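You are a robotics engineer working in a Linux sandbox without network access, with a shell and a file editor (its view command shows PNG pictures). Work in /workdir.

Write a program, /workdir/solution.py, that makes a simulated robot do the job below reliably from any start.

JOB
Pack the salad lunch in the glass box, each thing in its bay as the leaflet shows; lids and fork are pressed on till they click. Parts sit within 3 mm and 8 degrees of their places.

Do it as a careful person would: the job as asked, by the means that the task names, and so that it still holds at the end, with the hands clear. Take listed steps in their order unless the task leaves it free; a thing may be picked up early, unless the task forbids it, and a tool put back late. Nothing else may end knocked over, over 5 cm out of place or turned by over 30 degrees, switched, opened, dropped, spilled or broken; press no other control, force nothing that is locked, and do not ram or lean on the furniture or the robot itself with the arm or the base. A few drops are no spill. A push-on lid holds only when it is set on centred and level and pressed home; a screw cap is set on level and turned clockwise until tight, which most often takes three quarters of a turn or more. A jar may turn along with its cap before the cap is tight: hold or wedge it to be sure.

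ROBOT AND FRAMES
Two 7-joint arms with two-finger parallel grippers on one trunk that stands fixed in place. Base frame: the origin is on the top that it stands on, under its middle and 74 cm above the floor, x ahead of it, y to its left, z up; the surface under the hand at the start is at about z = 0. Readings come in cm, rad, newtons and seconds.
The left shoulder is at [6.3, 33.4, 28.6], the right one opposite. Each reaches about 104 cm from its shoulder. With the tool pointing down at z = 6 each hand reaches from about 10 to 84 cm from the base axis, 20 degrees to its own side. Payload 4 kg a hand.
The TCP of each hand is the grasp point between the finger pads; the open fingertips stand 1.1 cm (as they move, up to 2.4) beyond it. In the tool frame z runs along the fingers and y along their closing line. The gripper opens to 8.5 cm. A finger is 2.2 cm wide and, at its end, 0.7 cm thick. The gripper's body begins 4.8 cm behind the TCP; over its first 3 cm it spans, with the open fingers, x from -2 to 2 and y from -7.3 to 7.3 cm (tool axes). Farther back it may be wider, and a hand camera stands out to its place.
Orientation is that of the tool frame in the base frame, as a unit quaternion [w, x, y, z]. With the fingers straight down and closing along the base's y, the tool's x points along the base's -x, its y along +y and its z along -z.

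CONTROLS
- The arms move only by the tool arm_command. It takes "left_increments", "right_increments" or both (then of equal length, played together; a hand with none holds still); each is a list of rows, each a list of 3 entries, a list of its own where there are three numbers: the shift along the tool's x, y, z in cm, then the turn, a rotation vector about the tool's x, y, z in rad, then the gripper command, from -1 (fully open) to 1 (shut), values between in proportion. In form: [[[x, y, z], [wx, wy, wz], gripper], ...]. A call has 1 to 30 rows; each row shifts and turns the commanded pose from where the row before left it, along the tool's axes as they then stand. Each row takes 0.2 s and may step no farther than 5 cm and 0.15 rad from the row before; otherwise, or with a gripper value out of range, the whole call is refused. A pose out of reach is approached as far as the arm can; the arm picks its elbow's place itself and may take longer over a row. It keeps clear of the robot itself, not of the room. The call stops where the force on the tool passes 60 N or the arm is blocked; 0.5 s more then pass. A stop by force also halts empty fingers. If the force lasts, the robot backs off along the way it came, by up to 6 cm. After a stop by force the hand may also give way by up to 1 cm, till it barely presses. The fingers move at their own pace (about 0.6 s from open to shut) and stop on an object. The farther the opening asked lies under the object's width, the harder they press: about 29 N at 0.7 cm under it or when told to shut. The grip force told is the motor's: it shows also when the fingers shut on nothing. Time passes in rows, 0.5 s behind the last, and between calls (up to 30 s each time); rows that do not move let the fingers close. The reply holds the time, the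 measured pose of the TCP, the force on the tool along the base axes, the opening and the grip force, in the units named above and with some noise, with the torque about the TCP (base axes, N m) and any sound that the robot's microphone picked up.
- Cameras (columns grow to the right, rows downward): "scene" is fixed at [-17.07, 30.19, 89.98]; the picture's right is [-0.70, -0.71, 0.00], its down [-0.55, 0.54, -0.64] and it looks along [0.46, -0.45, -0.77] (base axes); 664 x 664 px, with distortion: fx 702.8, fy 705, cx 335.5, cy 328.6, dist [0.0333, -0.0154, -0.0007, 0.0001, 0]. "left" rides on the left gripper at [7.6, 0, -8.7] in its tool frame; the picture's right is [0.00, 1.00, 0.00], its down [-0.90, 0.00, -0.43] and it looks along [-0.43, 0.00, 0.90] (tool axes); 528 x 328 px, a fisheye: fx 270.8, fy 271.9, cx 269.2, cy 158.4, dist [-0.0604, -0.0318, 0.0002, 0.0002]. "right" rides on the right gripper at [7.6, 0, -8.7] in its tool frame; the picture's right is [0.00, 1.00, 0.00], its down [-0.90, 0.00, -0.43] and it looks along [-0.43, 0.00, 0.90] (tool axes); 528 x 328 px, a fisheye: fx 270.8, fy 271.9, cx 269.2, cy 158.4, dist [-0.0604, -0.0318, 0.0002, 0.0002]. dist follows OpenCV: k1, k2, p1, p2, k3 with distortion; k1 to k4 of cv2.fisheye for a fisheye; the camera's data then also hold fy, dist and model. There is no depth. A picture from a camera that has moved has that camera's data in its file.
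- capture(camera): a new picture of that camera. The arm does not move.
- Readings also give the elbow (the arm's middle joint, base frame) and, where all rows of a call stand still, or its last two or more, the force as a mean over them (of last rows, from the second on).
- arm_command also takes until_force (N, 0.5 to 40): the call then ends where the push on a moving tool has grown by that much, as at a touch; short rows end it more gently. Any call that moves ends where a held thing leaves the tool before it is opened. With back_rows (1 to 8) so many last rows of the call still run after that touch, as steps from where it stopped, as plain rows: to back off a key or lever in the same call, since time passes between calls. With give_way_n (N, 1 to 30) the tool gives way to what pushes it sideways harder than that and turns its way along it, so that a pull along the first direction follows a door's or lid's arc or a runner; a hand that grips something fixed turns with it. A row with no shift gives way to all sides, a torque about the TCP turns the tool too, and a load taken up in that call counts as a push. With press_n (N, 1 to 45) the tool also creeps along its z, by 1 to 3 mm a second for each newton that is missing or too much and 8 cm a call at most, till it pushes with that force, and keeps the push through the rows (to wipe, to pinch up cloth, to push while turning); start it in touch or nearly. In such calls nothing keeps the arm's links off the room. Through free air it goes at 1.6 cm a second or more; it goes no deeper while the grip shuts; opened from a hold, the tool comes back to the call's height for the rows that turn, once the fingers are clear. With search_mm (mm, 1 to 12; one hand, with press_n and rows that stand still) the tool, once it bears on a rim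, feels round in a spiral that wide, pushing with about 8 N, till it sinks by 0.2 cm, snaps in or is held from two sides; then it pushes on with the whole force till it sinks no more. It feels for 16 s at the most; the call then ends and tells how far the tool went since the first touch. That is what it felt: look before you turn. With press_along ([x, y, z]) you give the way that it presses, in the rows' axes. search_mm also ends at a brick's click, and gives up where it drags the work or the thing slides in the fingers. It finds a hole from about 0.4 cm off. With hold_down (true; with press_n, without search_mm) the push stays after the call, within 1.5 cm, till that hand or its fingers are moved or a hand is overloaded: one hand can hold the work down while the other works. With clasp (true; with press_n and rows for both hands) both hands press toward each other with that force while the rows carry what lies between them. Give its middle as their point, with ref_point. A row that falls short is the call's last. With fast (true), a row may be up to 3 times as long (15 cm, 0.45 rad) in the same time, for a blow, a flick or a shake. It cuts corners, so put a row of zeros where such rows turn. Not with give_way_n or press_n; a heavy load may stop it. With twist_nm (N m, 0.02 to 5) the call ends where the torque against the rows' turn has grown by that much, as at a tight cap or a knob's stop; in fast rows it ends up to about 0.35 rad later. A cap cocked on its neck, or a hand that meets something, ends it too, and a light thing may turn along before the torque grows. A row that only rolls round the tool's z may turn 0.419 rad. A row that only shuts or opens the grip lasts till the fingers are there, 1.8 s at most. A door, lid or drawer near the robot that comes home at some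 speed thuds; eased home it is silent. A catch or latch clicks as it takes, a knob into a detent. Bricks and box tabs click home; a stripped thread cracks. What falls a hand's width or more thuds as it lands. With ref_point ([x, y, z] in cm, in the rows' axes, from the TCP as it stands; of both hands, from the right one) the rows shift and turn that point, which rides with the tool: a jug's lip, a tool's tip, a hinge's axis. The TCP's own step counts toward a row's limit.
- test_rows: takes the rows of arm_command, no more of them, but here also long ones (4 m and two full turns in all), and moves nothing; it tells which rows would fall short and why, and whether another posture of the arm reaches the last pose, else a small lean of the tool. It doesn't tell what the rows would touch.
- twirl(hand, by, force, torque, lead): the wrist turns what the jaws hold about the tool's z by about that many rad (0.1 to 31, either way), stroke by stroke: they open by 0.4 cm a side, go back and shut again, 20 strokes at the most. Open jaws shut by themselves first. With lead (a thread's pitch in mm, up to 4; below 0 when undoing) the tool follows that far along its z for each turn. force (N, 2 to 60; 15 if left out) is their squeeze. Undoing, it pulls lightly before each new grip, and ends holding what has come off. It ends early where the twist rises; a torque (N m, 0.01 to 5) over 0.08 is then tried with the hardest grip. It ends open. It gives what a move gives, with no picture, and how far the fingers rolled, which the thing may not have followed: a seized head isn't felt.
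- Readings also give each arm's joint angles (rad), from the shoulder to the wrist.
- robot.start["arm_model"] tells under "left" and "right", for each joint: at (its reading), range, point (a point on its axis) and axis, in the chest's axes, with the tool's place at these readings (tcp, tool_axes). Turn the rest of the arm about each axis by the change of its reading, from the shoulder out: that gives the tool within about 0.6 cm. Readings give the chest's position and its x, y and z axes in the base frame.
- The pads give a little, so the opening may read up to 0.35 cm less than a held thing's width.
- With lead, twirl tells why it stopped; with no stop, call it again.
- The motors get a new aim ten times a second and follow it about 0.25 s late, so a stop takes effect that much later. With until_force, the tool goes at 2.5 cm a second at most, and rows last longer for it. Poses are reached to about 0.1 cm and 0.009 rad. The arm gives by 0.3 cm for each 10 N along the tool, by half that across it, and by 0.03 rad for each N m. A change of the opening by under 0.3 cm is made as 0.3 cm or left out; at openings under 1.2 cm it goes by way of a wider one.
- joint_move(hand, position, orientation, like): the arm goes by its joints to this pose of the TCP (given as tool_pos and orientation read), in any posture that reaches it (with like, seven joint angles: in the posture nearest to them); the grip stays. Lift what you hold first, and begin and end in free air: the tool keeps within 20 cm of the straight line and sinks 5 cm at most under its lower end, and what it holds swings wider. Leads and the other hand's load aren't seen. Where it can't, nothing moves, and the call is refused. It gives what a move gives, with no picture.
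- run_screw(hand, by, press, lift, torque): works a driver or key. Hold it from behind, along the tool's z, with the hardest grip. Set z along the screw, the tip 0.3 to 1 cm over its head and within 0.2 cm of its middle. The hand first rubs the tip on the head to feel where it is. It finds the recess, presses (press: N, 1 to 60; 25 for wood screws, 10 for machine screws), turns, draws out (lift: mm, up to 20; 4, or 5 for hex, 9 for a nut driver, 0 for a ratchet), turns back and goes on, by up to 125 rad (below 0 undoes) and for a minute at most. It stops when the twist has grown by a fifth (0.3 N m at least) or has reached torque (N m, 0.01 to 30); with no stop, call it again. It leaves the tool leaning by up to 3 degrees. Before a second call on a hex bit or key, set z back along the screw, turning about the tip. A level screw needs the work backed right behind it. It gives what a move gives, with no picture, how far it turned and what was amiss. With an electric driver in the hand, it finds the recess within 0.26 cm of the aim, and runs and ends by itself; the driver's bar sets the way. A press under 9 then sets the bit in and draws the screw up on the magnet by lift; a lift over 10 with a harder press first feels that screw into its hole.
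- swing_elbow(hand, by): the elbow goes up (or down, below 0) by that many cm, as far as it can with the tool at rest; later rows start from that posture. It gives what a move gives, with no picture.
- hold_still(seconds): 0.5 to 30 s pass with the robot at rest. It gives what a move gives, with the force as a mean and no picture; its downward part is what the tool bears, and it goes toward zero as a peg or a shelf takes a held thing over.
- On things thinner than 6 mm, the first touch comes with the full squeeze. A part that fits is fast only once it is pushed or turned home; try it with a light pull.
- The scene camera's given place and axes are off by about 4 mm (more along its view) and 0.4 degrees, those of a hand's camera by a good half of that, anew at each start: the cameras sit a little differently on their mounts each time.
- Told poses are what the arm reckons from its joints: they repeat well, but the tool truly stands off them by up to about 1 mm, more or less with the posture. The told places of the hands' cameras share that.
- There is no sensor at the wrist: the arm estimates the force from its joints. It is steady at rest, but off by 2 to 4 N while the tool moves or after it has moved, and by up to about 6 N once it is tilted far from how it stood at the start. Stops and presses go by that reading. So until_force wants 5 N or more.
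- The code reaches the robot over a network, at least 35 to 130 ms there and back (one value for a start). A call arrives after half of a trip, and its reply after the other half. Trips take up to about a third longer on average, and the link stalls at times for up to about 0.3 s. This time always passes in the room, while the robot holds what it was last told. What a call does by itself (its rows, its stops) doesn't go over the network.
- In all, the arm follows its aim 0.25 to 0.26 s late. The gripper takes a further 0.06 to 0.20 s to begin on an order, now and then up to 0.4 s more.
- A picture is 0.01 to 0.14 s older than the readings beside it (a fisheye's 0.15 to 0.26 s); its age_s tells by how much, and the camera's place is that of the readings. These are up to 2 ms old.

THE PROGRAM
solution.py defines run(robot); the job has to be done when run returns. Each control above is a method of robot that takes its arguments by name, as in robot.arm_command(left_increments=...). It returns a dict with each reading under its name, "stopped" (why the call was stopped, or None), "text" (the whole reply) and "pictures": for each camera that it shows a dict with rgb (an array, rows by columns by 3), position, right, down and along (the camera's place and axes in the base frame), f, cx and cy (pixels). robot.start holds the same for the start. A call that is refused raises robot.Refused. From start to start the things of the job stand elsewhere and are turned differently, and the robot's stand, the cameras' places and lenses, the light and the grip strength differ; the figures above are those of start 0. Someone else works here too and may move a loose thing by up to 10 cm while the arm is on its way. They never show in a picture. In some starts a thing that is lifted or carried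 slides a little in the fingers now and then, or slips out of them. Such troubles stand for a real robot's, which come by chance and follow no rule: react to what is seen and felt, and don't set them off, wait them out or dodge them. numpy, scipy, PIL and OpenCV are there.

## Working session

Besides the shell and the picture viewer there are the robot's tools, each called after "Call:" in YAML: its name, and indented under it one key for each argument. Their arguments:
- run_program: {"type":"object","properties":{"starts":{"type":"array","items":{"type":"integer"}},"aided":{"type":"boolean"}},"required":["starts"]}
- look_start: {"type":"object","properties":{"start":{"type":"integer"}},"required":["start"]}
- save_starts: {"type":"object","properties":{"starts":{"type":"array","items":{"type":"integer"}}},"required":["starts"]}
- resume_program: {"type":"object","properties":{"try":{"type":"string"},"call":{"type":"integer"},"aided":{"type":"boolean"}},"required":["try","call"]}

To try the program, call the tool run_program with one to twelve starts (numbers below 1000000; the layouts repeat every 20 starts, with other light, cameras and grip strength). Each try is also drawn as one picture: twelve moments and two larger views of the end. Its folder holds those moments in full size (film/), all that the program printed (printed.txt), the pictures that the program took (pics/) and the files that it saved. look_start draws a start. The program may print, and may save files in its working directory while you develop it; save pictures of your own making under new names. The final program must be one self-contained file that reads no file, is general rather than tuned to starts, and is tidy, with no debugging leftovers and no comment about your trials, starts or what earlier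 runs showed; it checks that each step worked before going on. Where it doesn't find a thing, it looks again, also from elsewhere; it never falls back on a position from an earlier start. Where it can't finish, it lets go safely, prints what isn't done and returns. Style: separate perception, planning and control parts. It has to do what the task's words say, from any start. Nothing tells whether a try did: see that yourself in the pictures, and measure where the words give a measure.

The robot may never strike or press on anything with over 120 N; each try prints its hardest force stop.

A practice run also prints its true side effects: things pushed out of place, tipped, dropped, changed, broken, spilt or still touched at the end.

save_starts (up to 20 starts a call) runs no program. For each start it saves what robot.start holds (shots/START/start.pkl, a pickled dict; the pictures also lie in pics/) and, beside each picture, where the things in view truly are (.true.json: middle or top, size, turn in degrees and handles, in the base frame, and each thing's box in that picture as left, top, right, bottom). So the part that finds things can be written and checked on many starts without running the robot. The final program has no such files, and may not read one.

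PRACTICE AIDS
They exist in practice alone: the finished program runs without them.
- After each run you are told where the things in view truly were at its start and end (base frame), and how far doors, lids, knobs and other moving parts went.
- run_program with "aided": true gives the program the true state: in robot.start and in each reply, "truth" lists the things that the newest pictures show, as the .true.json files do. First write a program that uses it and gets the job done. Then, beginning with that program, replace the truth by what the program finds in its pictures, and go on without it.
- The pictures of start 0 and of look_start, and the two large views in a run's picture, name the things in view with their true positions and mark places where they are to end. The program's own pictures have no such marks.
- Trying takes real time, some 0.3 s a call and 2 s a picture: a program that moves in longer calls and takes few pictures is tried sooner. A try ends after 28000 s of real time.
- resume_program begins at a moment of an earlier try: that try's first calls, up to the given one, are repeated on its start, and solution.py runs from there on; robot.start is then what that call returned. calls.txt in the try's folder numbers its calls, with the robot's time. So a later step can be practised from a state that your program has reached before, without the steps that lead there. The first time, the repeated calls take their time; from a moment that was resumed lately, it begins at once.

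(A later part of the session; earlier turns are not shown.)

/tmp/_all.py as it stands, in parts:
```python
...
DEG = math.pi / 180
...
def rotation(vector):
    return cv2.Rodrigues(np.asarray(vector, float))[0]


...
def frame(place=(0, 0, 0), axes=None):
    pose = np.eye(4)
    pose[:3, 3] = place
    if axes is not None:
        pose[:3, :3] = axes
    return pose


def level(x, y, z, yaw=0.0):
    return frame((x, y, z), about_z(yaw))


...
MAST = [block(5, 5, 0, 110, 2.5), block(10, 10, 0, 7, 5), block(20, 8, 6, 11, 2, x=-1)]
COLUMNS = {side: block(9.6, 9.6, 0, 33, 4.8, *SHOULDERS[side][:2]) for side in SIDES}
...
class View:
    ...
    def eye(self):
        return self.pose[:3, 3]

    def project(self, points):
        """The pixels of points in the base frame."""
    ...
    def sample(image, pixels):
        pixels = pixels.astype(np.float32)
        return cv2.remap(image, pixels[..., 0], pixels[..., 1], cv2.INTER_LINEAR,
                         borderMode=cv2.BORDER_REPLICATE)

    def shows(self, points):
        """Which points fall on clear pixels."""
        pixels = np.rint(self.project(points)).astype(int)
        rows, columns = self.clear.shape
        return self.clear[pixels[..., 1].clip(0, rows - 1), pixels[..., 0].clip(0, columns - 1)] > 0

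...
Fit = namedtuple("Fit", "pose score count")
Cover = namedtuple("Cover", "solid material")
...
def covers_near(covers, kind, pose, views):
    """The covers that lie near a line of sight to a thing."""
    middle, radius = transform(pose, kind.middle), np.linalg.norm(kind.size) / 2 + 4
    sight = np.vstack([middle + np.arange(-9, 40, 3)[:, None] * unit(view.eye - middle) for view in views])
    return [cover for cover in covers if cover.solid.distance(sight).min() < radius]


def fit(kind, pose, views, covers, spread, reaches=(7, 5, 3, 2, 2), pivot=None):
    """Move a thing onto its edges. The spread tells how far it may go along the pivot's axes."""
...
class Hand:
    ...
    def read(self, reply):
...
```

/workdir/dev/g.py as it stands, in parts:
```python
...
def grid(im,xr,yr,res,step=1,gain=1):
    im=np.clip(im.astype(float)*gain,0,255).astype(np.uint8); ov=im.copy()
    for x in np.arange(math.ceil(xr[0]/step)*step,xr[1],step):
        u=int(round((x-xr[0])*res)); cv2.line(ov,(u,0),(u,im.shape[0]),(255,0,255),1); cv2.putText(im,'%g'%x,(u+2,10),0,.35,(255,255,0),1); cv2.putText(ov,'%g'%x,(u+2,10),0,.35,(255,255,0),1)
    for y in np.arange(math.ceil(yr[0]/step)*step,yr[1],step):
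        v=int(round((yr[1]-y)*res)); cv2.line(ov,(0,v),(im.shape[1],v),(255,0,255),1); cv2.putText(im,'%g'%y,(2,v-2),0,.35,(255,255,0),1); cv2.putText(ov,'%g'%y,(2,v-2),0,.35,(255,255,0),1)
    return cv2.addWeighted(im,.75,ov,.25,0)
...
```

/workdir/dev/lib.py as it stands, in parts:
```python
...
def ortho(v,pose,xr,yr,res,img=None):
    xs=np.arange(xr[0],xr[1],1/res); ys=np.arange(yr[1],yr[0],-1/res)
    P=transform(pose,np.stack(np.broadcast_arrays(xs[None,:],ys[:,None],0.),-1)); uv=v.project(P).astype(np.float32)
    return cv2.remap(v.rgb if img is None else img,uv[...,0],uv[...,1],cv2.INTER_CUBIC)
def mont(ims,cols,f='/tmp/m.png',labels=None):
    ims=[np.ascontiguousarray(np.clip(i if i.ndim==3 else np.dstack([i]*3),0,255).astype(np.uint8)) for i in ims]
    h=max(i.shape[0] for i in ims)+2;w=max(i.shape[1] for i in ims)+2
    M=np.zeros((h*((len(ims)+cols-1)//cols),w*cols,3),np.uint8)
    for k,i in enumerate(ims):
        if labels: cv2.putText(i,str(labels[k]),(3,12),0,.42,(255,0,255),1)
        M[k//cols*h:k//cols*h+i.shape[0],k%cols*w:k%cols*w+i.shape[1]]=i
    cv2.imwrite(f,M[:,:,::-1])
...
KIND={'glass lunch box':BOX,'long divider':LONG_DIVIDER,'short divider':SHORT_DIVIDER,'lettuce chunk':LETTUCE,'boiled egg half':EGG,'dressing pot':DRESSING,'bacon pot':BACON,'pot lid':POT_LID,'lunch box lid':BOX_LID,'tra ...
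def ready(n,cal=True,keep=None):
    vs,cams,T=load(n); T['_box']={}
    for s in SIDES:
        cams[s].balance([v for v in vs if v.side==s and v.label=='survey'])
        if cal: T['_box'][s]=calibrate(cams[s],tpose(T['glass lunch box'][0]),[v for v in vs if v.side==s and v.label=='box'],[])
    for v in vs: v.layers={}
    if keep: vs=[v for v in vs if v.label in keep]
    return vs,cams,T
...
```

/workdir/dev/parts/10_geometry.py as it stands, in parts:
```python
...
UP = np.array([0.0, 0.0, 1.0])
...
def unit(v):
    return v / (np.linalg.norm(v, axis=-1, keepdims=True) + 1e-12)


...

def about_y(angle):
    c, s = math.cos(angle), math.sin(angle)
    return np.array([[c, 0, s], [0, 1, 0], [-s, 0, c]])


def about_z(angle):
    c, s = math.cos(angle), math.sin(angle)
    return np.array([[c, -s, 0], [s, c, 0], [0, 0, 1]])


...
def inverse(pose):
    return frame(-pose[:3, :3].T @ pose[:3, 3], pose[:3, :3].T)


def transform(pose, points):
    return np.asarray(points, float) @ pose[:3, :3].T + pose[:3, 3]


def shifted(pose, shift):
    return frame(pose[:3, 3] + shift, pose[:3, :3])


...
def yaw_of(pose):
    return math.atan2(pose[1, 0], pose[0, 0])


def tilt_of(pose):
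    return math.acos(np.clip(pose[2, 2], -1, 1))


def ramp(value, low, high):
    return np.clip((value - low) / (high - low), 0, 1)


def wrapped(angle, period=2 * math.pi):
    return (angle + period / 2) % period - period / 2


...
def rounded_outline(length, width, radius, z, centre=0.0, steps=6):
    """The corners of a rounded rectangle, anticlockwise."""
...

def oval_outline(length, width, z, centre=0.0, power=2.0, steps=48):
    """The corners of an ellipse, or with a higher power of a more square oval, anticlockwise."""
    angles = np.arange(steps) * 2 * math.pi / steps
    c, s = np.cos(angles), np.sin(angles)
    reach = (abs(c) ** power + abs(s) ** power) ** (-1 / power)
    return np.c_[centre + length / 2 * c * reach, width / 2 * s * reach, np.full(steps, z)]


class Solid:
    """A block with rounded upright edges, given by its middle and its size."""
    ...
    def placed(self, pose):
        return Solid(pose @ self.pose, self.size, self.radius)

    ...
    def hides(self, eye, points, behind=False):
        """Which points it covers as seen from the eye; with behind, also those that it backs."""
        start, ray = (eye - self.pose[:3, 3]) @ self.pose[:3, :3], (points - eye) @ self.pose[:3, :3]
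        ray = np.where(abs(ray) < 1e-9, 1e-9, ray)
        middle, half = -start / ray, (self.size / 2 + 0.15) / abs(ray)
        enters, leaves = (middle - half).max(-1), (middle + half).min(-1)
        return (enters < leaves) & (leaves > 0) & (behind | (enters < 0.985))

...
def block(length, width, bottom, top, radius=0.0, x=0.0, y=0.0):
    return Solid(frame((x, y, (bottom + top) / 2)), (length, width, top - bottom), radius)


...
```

View /tmp/m.png

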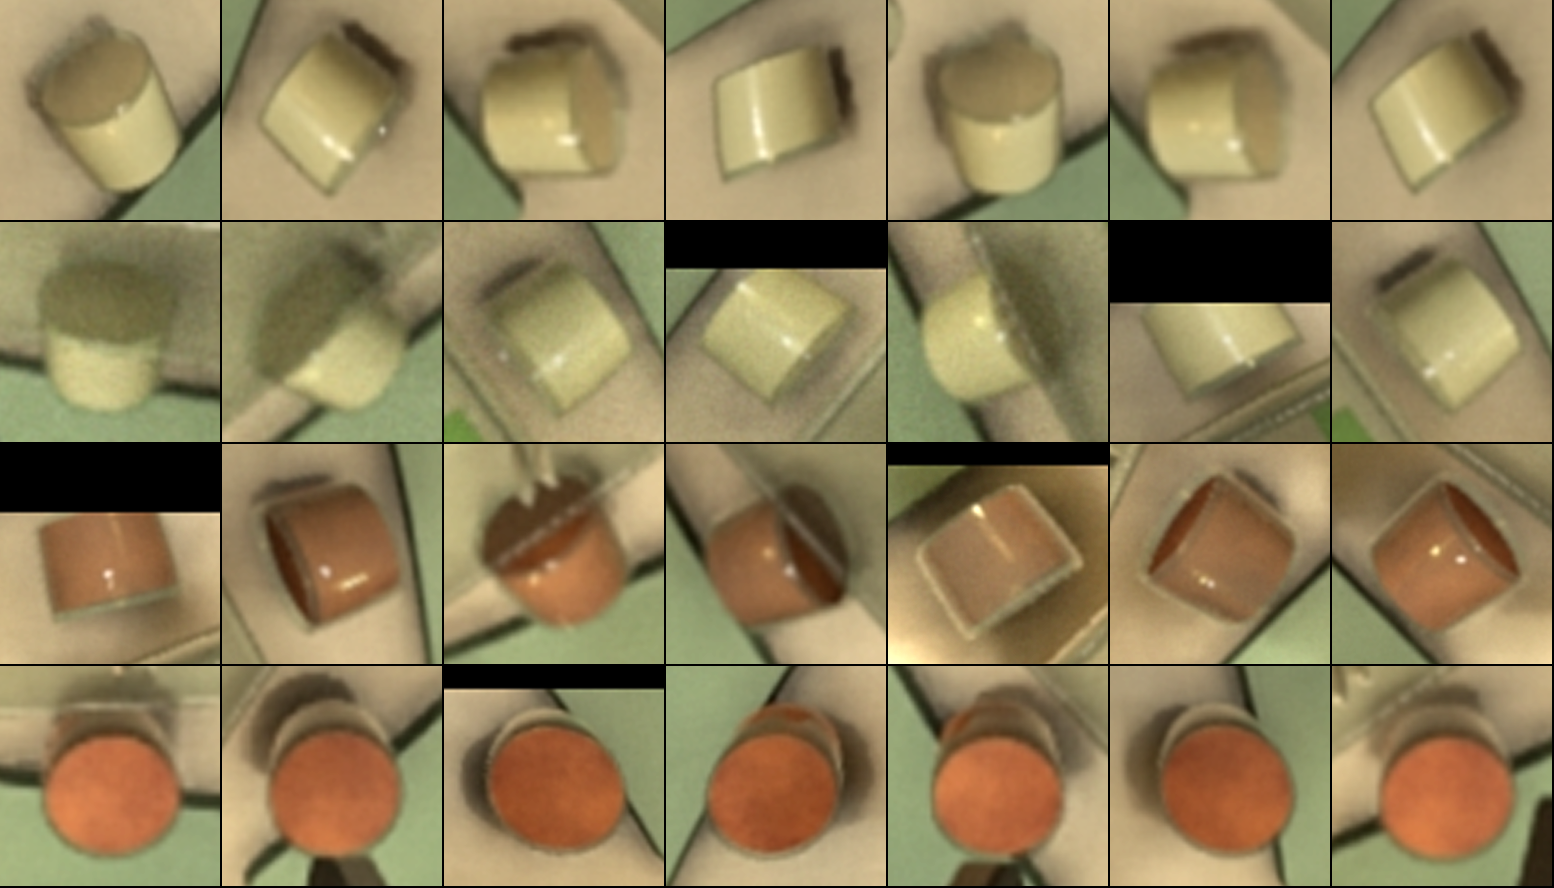

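```bash
cd /workdir/dev && cat > t8.py <<'EOF'
from lib import *
acc=[]
for n in (0,1,3,5,9,11,13,17):
    vs,cams,T=ready(n); lf=T['lunch leaflet'][0]; v=[v for v in vs if v.label=='leaflet'][0]
    best=None
    V=[v for v in vs if v.label in('start','leaflet')]
    def ims(dy,tl,dyaw):
        lp=level(*lf['centre'][:2],0,(lf['yaw']+dyaw)*DEG)@frame((0,dy,13.3),rotation([(90-tl)*DEG,0,0])); out=[]
        for v in V:
            g=np.log(v.smooth[...,1]+5); hp=(g-cv2.GaussianBlur(g,(0,0),5))*v.clear
            out.append(ortho(v,lp,(-20,20),(-15,15),6,hp))
        return out,lp
    def c(q):
        o,_=ims(*q); return -sum((a*b).mean() for a,b in itertools.combinations(o,2))
    from scipy.optimize import minimize
    r=minimize(c,[-2.5,29,0],method='Nelder-Mead',options=dict(initial_simplex=np.array([-2.5,29,0])+np.vstack([np.zeros(3),np.diag([.4,1,.5])]),xatol=.02,maxfev=120)); print(n,r.x)
    lp=ims(*r.x)[1]; o=ortho(v,lp,(-23,23),(-17,17),30).astype(float); acc.append(o*220/np.percentile(o,80))
im=np.clip(np.median(acc,0),0,255).astype(np.uint8)
import g
mont([g.grid(im,(-23,23),(-17,17),30,2)],1)
EOF
python3 t8.py
```

```text
0 [-2.279 29.752  0.345]
1 [-2.381 30.472 -0.088]
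3 [-2.382 30.069  0.517]
5 [-2.278 30.174  0.234]
9 [-2.168 30.204  0.108]
11 [-2.31  29.703  0.641]
13 [-2.266 30.058  0.194]
17 [-2.4   29.712  0.312]
```

View /tmp/m.png

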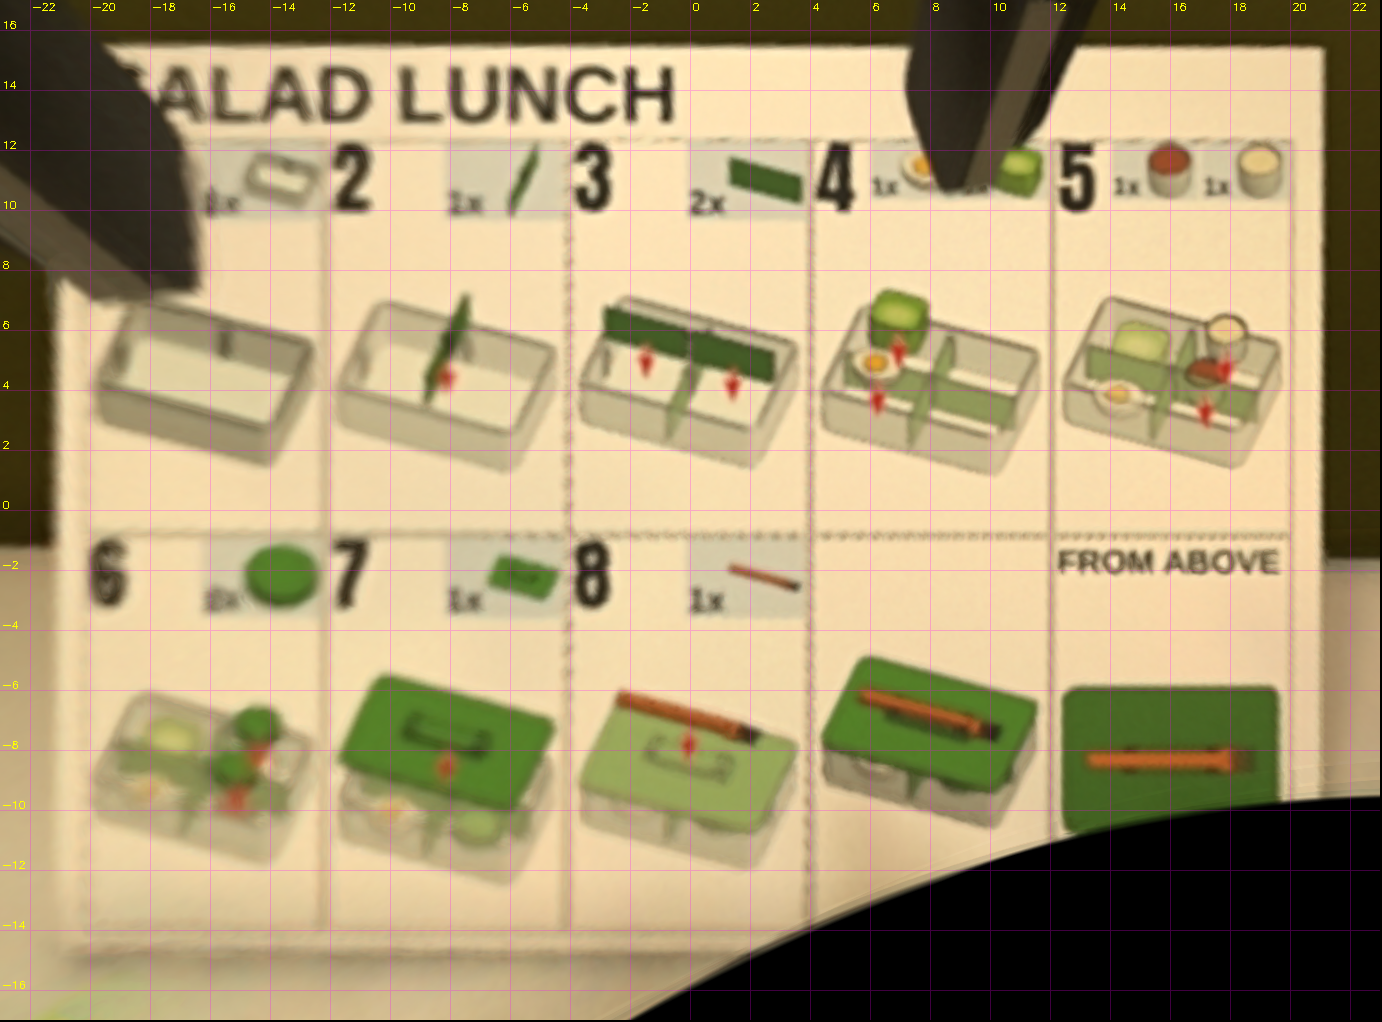

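```bash
cd /workdir/dev && python3 - <<'EOF'
p='parts/10_geometry.py'; s=open(p).read()
s=s.replace('''def about_y(angle):''','''def about_x(angle):
    c, s = math.cos(angle), math.sin(angle)
    return np.array([[1, 0, 0], [0, c, -s], [0, s, c]])


def about_y(angle):''')
s=s.replace('''def oval_outline(length, width, z, centre=0.0, power=2.0, steps=48):
    """The corners of an ellipse, or with a higher power of a more square oval, anticlockwise."""
    angles = np.arange(steps) * 2 * math.pi / steps
    c, s = np.cos(angles), np.sin(angles)
    reach = (abs(c) ** power + abs(s) ** power) ** (-1 / power)
    return np.c_[centre + length / 2 * c * reach, width / 2 * s * reach, np.full(steps, z)]
''','''def oval_outline(length, width, z, centre=0.0, steps=48):
    """Points round an ellipse, anticlockwise."""
    angles = np.arange(steps) * 2 * math.pi / steps
    return np.c_[centre + length / 2 * np.cos(angles), width / 2 * np.sin(angles), np.full(steps, z)]
''')
open(p,'w').write(s)
EOF
cat > parts/14_things.py <<'EOF'


# =============================================================================================
# The things of the job
# =============================================================================================

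BOX_FLOOR, BOARD_TOP = 0.7, 1.2

# A patch is a convex part that shows in one material. A face is a flat patch seen from above only.
Patch = namedtuple("Patch", "material corners is_face", defaults=[False])


class Kind:
    """The looks and the bulk of a kind of thing.

    Its outline repeats after a turn by period (0 if it is round); turns are those at which it is
    easily mistaken for itself; falls are the other ways in which it can come to lie.
    """

    def __init__(self, name, size, patches, solids, period=math.pi, turns=(0,), falls=(), body=()):
        self.name, self.size, self.patches, self.solids = name, np.array(size, float), patches, solids
        self.period, self.turns, self.falls = period, np.array(turns) * DEG, falls
        self.material = patches[0].material
        self.middle = np.array([0, 0, size[2] / 2])
        self.hull = np.vstack([patch.corners for patch in patches] + list(body))

    def resting(self, x, y, support, axes):
        """The pose in which it lies on a support with its middle over x, y."""
        pose = frame(np.array([x, y, 0]) - axes @ self.middle, axes)
        lowest = transform(pose, self.hull)[:, 2].min() if axes[2, 2] < 0.999 else pose[2, 3]
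        return shifted(pose, UP * (support - lowest))


def slab(length, width, radius, bottom, top, centre=0.0):
    return np.vstack([rounded_outline(length, width, radius, z, centre) for z in (bottom, top)])


def drum(bottom_width, bottom, top_width, top):
    return np.vstack([oval_outline(bottom_width, bottom_width, bottom),
                      oval_outline(top_width, top_width, top)])


def make_leaflet():
    """The sheet on its stand, known by the green lids that are printed in its lower row."""
    sheet = frame((0, 0, 13.3), about_x(60 * DEG))
    slanted = np.array([(-2.3, 2.3, 0), (3.6, 0.8, 0), (2.3, -2.3, 0), (-3.6, -0.8, 0)])
    prints = [slanted + (-8.1, -7.7, 0), slanted + (8.0, -7.1, 0),
              rounded_outline(7.2, 4.9, 0, 0) + (16.0, -8.35, 0)]
    return Kind("leaflet", (42, 16, 27), [Patch("green", transform(sheet, each)) for each in prints],
                [Solid(sheet @ frame((0, 0.4, 0)), (42.4, 30.4, 0.4)), block(42, 12, 0, 13, y=6)],
                period=2 * math.pi)


def make_box():
    """The glass hardly shows; the box is known by the two green strips under its floor."""
    strips = [Patch("green", rounded_outline(2.4, 10.4, 0, 0.15, side * 7.6), True) for side in (-1, 1)]
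    walls = [block(20, 0.4, 0, 6.3, y=side * 6.5) for side in (-1, 1)]
    walls += [block(0.4, 13.4, 0, 6.3, x=side * 9.8) for side in (-1, 1)]
    return Kind("glass box", (20, 13.4, 6.3), strips, walls + [block(20, 13.4, 0, BOX_FLOOR)])


def make_board(length, width):
    return Kind("board", (length, width, BOARD_TOP), [Patch("board", slab(length, width, 1.2, 0.6, BOARD_TOP))],
                [block(length, width, 0, BOARD_TOP, 1.2)])


def make_divider(name, length, ribs=()):
    return Kind(name, (length, 0.3, 4.8), [Patch("green", slab(length, 0.3, 0, 0.05, 4.82))],
                [block(length, 0.3, 0, 4.8), *ribs])


def make_egg():
    """Half an egg with its cut face up; the yolk lies a little toward -x."""
    patches = [Patch("yolk", oval_outline(2.44, 2.44, 2.27, -0.2), True),
               Patch("pale", oval_outline(5.54, 4.34, 2.24), True)]
    bowl = [oval_outline(5.5 * scale, 4.3 * scale, z) for z, scale in ((0, 0.4), (0.5, 0.7), (1.3, 0.92))]
    return Kind("egg", (5.5, 4.3, 2.2), patches, [block(5.5, 4.3, 0, 2.2, 2.1)],
                turns=range(0, 360, 45), body=bowl)


def make_pot(name, material):
    patches = [Patch(material, oval_outline(3.98, 3.98, 3.27), True),
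               Patch("glass", drum(3.8, 0.02, 4.08, 3.3))]
    return Kind(name, (4.3, 4.3, 3.4), patches, [block(4.3, 4.3, 0, 3.4, 2.15)], period=0,
                falls=[about_y(86 * DEG)], body=[drum(3.82, 0, 4.3, 3.4)])


LEAFLET, BOX, BOARDS = make_leaflet(), make_box(), [make_board(30, 25), make_board(28, 23)]
LONG_DIVIDER = make_divider("long divider", 12.3, [block(1.0, 1.1, 0, 4.8)])
SHORT_DIVIDER = make_divider("short divider", 9.2)
LETTUCE = Kind("lettuce", (5.5, 5.0, 3.8), [Patch("leaf", slab(5.56, 4.95, 1.2, 0.05, 3.8))],
               [block(5.5, 5.0, 0, 3.8, 1.2)], turns=(0, 45, 90, 135))
EGG, DRESSING, BACON = make_egg(), make_pot("dressing pot", "pale"), make_pot("bacon pot", "red")
POT_LID = Kind("pot lid", (5, 5, 1.1), [Patch("green", drum(4.88, 0.03, 4.94, 1.1))],
               [block(5, 5, 0, 1.1, 2.5)], period=0)
BOX_LID = Kind("box lid", (20.4, 13.8, 2.7), [Patch("green", slab(20.36, 13.76, 1.28, 0.75, 0.96))],
               [block(20.4, 13.8, 0, 1.0, 1.2), block(9, 2.4, 1.0, 2.0)]
               + [block(1.2, 2.4, 2.0, 2.7, x=side * 3.9) for side in (-1, 1)],
               body=[slab(19, 12.4, 1, 0, 0.7)])
FORK = Kind("fork", (16, 2.2, 0.9), [Patch("red", slab(12.3, 1.24, 0, 0.16, 0.9, -1.7)),
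                                     Patch("red", slab(3.54, 2.17, 0, 0.1, 0.36, 6.23))],
            [block(12.5, 1.4, 0, 0.9, x=-1.75), block(3.5, 2.2, 0, 0.5, x=6.25)],
            turns=(0, 180), body=[slab(12.5, 1.4, 0, 0, 0.9, -1.75)])
EOF
cat > parts/23_search.py <<'EOF'


# =============================================================================================
# Perception: finding things
# =============================================================================================

CELL = 0.5
CELLS = np.stack(np.meshgrid(np.arange(-12, 72, CELL), np.arange(-72, 72, CELL), 0.0, indexing="ij"), -1)[:, :, 0]
GOOD_FIT = 0.45
LEVEL = np.array([3, 3, 0.12, 0.002, 0.002, 0.5])
LYING = np.array([3, 3, 0.2, 0.04, 0.04, 0.5])
LOOSE = np.array([3, 3, 1.0, 0.35, 0.35, 0.5])


def mark_image(view, material):
    """Where a material stands out. What is as pale as the table stands out by its edges alone."""
    layer = view.layer(material)
    if material != "pale":
        return layer[..., 3]
    slope = np.hypot(*(np.linalg.norm(cv2.Sobel(layer[..., :3], cv2.CV_32F, *order), axis=-1) / 8
                       for order in ((1, 0), (0, 1))))
    edges = ramp(slope / (layer[..., 0] + 10), 0.02, 0.05) * cv2.dilate(layer[..., 3], np.ones((3, 3)))
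    return cv2.dilate(edges, np.ones((3, 3)))


def evidence(material, height, views, covers):
    """Per cell of the table: how much it looks like the material, and how well it has been seen."""
    cells, total, weight = CELLS + UP * height, np.zeros(CELLS.shape[:2]), np.zeros(CELLS.shape[:2])
    for view in views:
        steepness = unit(view.eye - cells)[..., 2]
        seen = view.shows(cells) & (steepness > 0.55)
        for cover in covers:
            seen[seen] = ~cover.solid.hides(view.eye, cells[seen], behind=True)
        weight += seen * steepness ** 6
        total += seen * steepness ** 6 * view.sample(mark_image(view, material), view.project(cells))
    return total / (weight + 1e-6), np.minimum(weight / 0.1, 1)


def stencil(marks, yaw):
    """A thing's marks as seen from above, and the band round them, both on cells."""
    radius = int(max(abs(mark[:, :2]).max() for mark in marks) * 1.45 / CELL) + 7
    inside = np.zeros((2 * radius + 1,) * 2, np.uint8)
    for mark in marks:
        cells = (mark @ about_z(yaw).T)[:, 1::-1] / CELL + radius
        cv2.fillConvexPoly(inside, cv2.convexHull(np.rint(cells * 16).astype(np.int32)), 1, shift=4)
    distance = cv2.distanceTransform(1 - inside, cv2.DIST_L2, 5) * CELL
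    band = (distance > 1.2) & (distance < 2.6)
    return inside / inside.sum(), band / band.sum()


def candidates(kind, views, covers, count):
    """The places (x, y, yaw) at which the views look most like a thing of this kind."""
    marks = [patch.corners for patch in kind.patches if patch.material == kind.material]
    height = np.vstack(marks)[:, 2].mean() + (0 if kind in (BOX, LEAFLET, *BOARDS) else 0.6)
    likeness, seen = evidence(kind.material, height, views, covers)
    yaws = np.arange(0, kind.period, min(1.0 / kind.size[0], 0.3)) if kind.period else [0.0]
    if kind is LEAFLET:
        yaws = [yaw for yaw in yaws if math.sin(yaw) < -0.8]
    scores = np.array([cv2.filter2D(seen * (likeness - 0.3), -1, inside) - cv2.filter2D(seen * likeness, -1, band)
                       for inside, band in (stencil(marks, yaw) for yaw in yaws)])
    best, found = scores.max(0), []
    while len(found) < count and best.max() > 0.02:
        cell = np.unravel_index(best.argmax(), best.shape)
        found.append((*CELLS[cell][:2], yaws[scores[:, cell[0], cell[1]].argmax()]))
        best[np.linalg.norm(CELLS - CELLS[cell], axis=-1) < 3] = 0
    return found


def best_views(views, point, count):
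    """The nearest and steepest of the views that show a point."""
    showing = [view for view in views if view.shows(point)]
    return sorted(showing, key=lambda view: np.linalg.norm(view.eye - point) / unit(view.eye - point)[2] ** 2)[:count]


def settle(kind, x, y, yaw, supports, views, covers):
    """The best fit near a place, out of all the ways in which the thing may lie there."""
    views = best_views(views, np.array([x, y, 2.0]), 4)
    if not views:
        return Fit(level(x, y, 0, yaw), 0.0, 0)
    covers = covers_near(covers, kind, level(x, y, 0), views)

    def best(starts, spread):
        return max((fit(kind, pose, views, covers, spread) for pose in starts), key=lambda found: found.score)

    upright = [kind.resting(x, y, z, about_z(yaw + turn)) for z in supports for turn in kind.turns]
    flat = best(upright, LEVEL)
    if kind in (BOX, LEAFLET, *BOARDS):
        return flat
    options = [(flat, 0.05)]
    if flat.score < 0.88:
        pivot = frame(transform(flat.pose, kind.middle))
        leans = [rotation(0.45 * about_z(way)[:, 0]) for way in np.arange(6) * 60 * DEG] * int(kind.size[0] < 8)
        starts = [pivot @ frame(axes=lean) @ inverse(pivot) @ flat.pose for lean in [np.eye(3), *leans]]
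        tilted = best(starts, LOOSE)
        turned = [tilted.pose @ level(0, 0, 0, turn) for turn in kind.turns]
        options.append((best(turned, LOOSE), 0.0))
    if flat.score < 0.7 and kind.falls:
        starts = [kind.resting(x, y, z, about_z(yaw + turn) @ fall) for fall in kind.falls
                  for z in supports for turn in np.arange(12) * 30 * DEG]
        options.append((best(starts, LYING), 0.03))
    return max(options, key=lambda option: option[0].score + option[1])[0]


def search(kind, views, covers, supports_at, count=4):
    """The best fit of a thing of this kind anywhere in the views, or None."""
    best = None
    for x, y, yaw in candidates(kind, views, covers, count):
        found = settle(kind, x, y, yaw, supports_at(x, y), views, covers)
        if found.score > (best.score if best else GOOD_FIT):
            best = found
        if best and best.score > 0.7:
            break
    return best
EOF
cat > t9.py <<'EOF'
from lib import *
ORDER=[('lunch leaflet',LEAFLET),('lunch box lid',BOX_LID),('glass lunch box',BOX),('prep board',BOARDS[0]),('prep board',BOARDS[1])]+[(k,KIND[k]) for k in ['long divider','short divider','short divider','lettuce chunk','pot lid','pot lid','travel fork','bacon pot','boiled egg half','dressing pot']]
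for n in map(int,sys.argv[1:]):
    vs,cams,T=ready(n,False); V=[v for v in vs if v.label in('survey','start')]
    covers=[Cover(s,None) for s in MAST+list(COLUMNS.values())]; out=[]; t0=time.time()
    for name,kind in ORDER:
        f=search(kind,V,covers,lambda x,y:(0,) if kind in (BOX,LEAFLET,*BOARDS) else (0,1.2),8 if kind is DRESSING else 4)
        if f is None: out.append(f'**{kind.name} LOST'); continue
        mid=transform(f.pose,kind.middle+([0,2.3,-.2] if kind is LEAFLET else 0))
        if name not in T: continue
        t=min(T[name],key=lambda t:np.linalg.norm(mid-t['centre'])); e=np.linalg.norm((mid-t['centre'])[:2])
        dy=wrapped(yaw_of(f.pose)-t['yaw']*DEG,2*math.pi if kind is FORK else math.pi)/DEG*(kind.period>0); dt=tilt_of(f.pose)/DEG-t['tilt']
        bad=e>.8 or abs(dy)>10 or abs(dt)>10
        out.append(f"{'**' if bad else ''}{kind.name[:5]} {f.score:.2f}"+(f' e{e:.1f} y{dy:.0f} t{dt:.0f}' if bad else ''))
        if kind is BOX: covers+=[Cover(block(20,13.4,0,.7).placed(f.pose),'green')]
        elif kind not in BOARDS: covers+=[Cover(s.placed(f.pose),kind.material) for s in kind.solids]
    print(n,f'{time.time()-t0:.0f}s',' | '.join(out))
EOF
export OMP_NUM_THREADS=1 OPENBLAS_NUM_THREADS=1; (python3 t9.py 0 1 2 3 4 5 6 7 8 9 > /tmp/a.txt 2>&1 & python3 t9.py 10 11 12 13 14 15 16 17 18 19 > /tmp/b.txt 2>&1; wait); cat /tmp/a.txt /tmp/b.txt
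```

```text
0 13s leafl 0.69 | box l 0.86 | glass 0.69 | board 0.76 | board 0.76 | long  0.69 | short 0.60 | short 0.57 | lettu 0.58 | **pot l 0.77 e0.3 y-0 t28 | pot l 0.66 | fork 0.67 | bacon 0.71 | **egg LOST | **dress 0.60 e31.5 y-0 t0
1 12s leafl 0.52 | box l 0.80 | glass 0.61 | board 0.71 | board 0.58 | long  0.63 | short 0.67 | short 0.68 | lettu 0.56 | pot l 0.77 | pot l 0.80 | fork 0.61 | bacon 0.74 | egg 0.79 | **dressing pot LOST
2 12s leafl 0.55 | box l 0.78 | glass 0.78 | board 0.73 | board 0.67 | long  0.64 | short 0.75 | short 0.70 | **lettuce LOST | pot l 0.83 | pot l 0.82 | fork 0.61 | bacon 0.75 | **egg 0.50 e101.6 y33 t0 | **dress 0.66 e82.0 y0 t33
3 12s leafl 0.48 | box l 0.71 | **glass 0.59 e15.3 y-0 t0 | **board LOST | board 0.72 | long  0.65 | short 0.68 | short 0.74 | lettu 0.50 | pot l 0.85 | pot l 0.83 | fork 0.62 | bacon 0.78 | **egg 0.53 e98.2 y-23 t0 | **dress 0.63 e67.6 y-0 t86
4 12s leafl 0.60 | box l 0.74 | glass 0.70 | board 0.74 | board 0.70 | long  0.71 | short 0.71 | short 0.66 | **lettu 0.58 e0.1 y88 t-8 | **pot l 0.77 e0.2 y0 t28 | pot l 0.75 | fork 0.62 | bacon 0.64 | **egg LOST | dress 0.63
5 12s leafl 0.56 | box l 0.75 | glass 0.68 | board 0.80 | board 0.76 | long  0.73 | short 0.77 | short 0.73 | lettu 0.62 | pot l 0.78 | **pot l 0.75 e0.2 y-0 t24 | fork 0.65 | bacon 0.73 | **egg LOST | **dress 0.67 e64.0 y0 t22
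6 13s leafl 0.50 | box l 0.59 | glass 0.78 | **board LOST | board 0.68 | **long  0.59 e1.1 y-0 t5 | **short 0.71 e63.0 y5 t0 | **short 0.71 e47.6 y5 t0 | **lettu 0.54 e0.1 y88 t-8 | pot l 0.81 | pot l 0.63 | fork 0.65 | bacon 0.72 | **egg LOST | **dress 0.50 e40.1 y-0 t0
7 12s leafl 0.58 | box l 0.73 | **glass 0.67 e15.3 y1 t0 | **board LOST | board 0.61 | long  0.70 | short 0.70 | short 0.58 | lettu 0.59 | pot l 0.84 | pot l 0.83 | fork 0.75 | bacon 0.74 | **egg LOST | **dress 0.66 e62.1 y-0 t30
8 12s leafl 0.50 | box l 0.71 | glass 0.73 | board 0.78 | board 0.79 | long  0.73 | short 0.75 | short 0.71 | **lettu 0.49 e0.2 y-2 t-19 | pot l 0.87 | pot l 0.82 | fork 0.65 | bacon 0.78 | **egg 0.50 e105.4 y90 t0 | **dress 0.64 e35.0 y0 t-11
9 12s leafl 0.54 | box l 0.61 | glass 0.59 | board 0.75 | board 0.60 | long  0.69 | **short 0.77 e58.7 y55 t6 | short 0.69 | lettu 0.60 | pot l 0.81 | pot l 0.72 | fork 0.61 | bacon 0.72 | **egg LOST | **dress 0.66 e53.1 y0 t1
10 12s leafl 0.61 | box l 0.76 | glass 0.75 | **board LOST | board 0.76 | long  0.78 | short 0.69 | short 0.68 | lettu 0.53 | pot l 0.73 | pot l 0.79 | **fork 0.52 e0.3 y-0 t12 | bacon 0.56 | **egg LOST | **dress 0.56 e33.3 y-0 t32
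11 12s leafl 0.55 | box l 0.75 | glass 0.63 | board 0.72 | board 0.63 | long  0.68 | **short 0.61 e1.6 y-1 t8 | **short 0.62 e1.7 y1 t9 | **lettu 0.53 e0.3 y87 t7 | pot l 0.73 | **pot l 0.79 e0.1 y-0 t18 | fork 0.66 | **bacon 0.63 e62.4 y0 t0 | **egg 0.51 e107.9 y8 t17 | **dress 0.70 e77.7 y-0 t33
12 13s **leaflet LOST | box l 0.56 | glass 0.67 | board 0.58 | board 0.70 | long  0.58 | **short 0.56 e1.0 y-0 t7 | **short 0.53 e65.5 y-1 t34 | lettu 0.47 | pot l 0.71 | pot l 0.75 | fork 0.61 | bacon 0.71 | **egg 0.46 e102.0 y-27 t0 | **dress 0.62 e81.4 y0 t-23
13 12s leafl 0.60 | box l 0.88 | glass 0.55 | **board LOST | board 0.79 | **long  0.63 e76.8 y-9 t0 | short 0.74 | short 0.73 | lettu 0.70 | pot l 0.70 | **pot l 0.67 e0.3 y0 t20 | fork 0.71 | bacon 0.72 | **egg LOST | **dress 0.51 e43.7 y0 t80
14 13s leafl 0.60 | box l 0.72 | glass 0.66 | board 0.75 | board 0.75 | long  0.69 | short 0.72 | short 0.70 | lettu 0.63 | pot l 0.74 | pot l 0.78 | fork 0.67 | bacon 0.70 | egg 0.87 | **dress 0.45 e30.6 y0 t2
15 14s leafl 0.49 | box l 0.66 | glass 0.72 | **board LOST | board 0.68 | long  0.71 | short 0.71 | short 0.75 | lettu 0.62 | **pot l 0.63 e0.1 y0 t15 | pot l 0.58 | fork 0.64 | **bacon 0.68 e66.1 y0 t86 | **egg 0.52 e105.5 y-64 t21 | **dress 0.65 e78.3 y0 t23
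16 13s leafl 0.57 | box l 0.92 | glass 0.75 | board 0.82 | board 0.72 | long  0.67 | short 0.70 | short 0.76 | lettu 0.68 | pot l 0.88 | pot l 0.87 | fork 0.61 | bacon 0.73 | **egg LOST | **dress 0.58 e69.9 y-0 t73
17 11s leafl 0.47 | box l 0.78 | glass 0.54 | board 0.62 | board 0.58 | long  0.57 | **short 0.52 e0.9 y0 t0 | short 0.55 | **lettu 0.52 e0.8 y1 t-3 | pot l 0.79 | pot l 0.73 | **fork 0.46 e1.8 y-0 t0 | bacon 0.67 | **egg 0.48 e103.0 y-41 t0 | **dress 0.71 e75.6 y0 t23
18 13s leafl 0.50 | box l 0.59 | glass 0.69 | board 0.75 | board 0.70 | long  0.69 | short 0.72 | short 0.73 | lettu 0.64 | pot l 0.86 | pot l 0.86 | fork 0.66 | bacon 0.77 | egg 0.80 | **dress 0.59 e66.0 y-0 t18
19 12s leafl 0.65 | box l 0.77 | **glass 0.64 e15.2 y1 t0 | board 0.67 | board 0.67 | long  0.73 | short 0.71 | short 0.71 | **lettuce LOST | pot l 0.78 | pot l 0.81 | fork 0.70 | bacon 0.72 | egg 0.92 | **dress 0.59 e64.9 y0 t86
```

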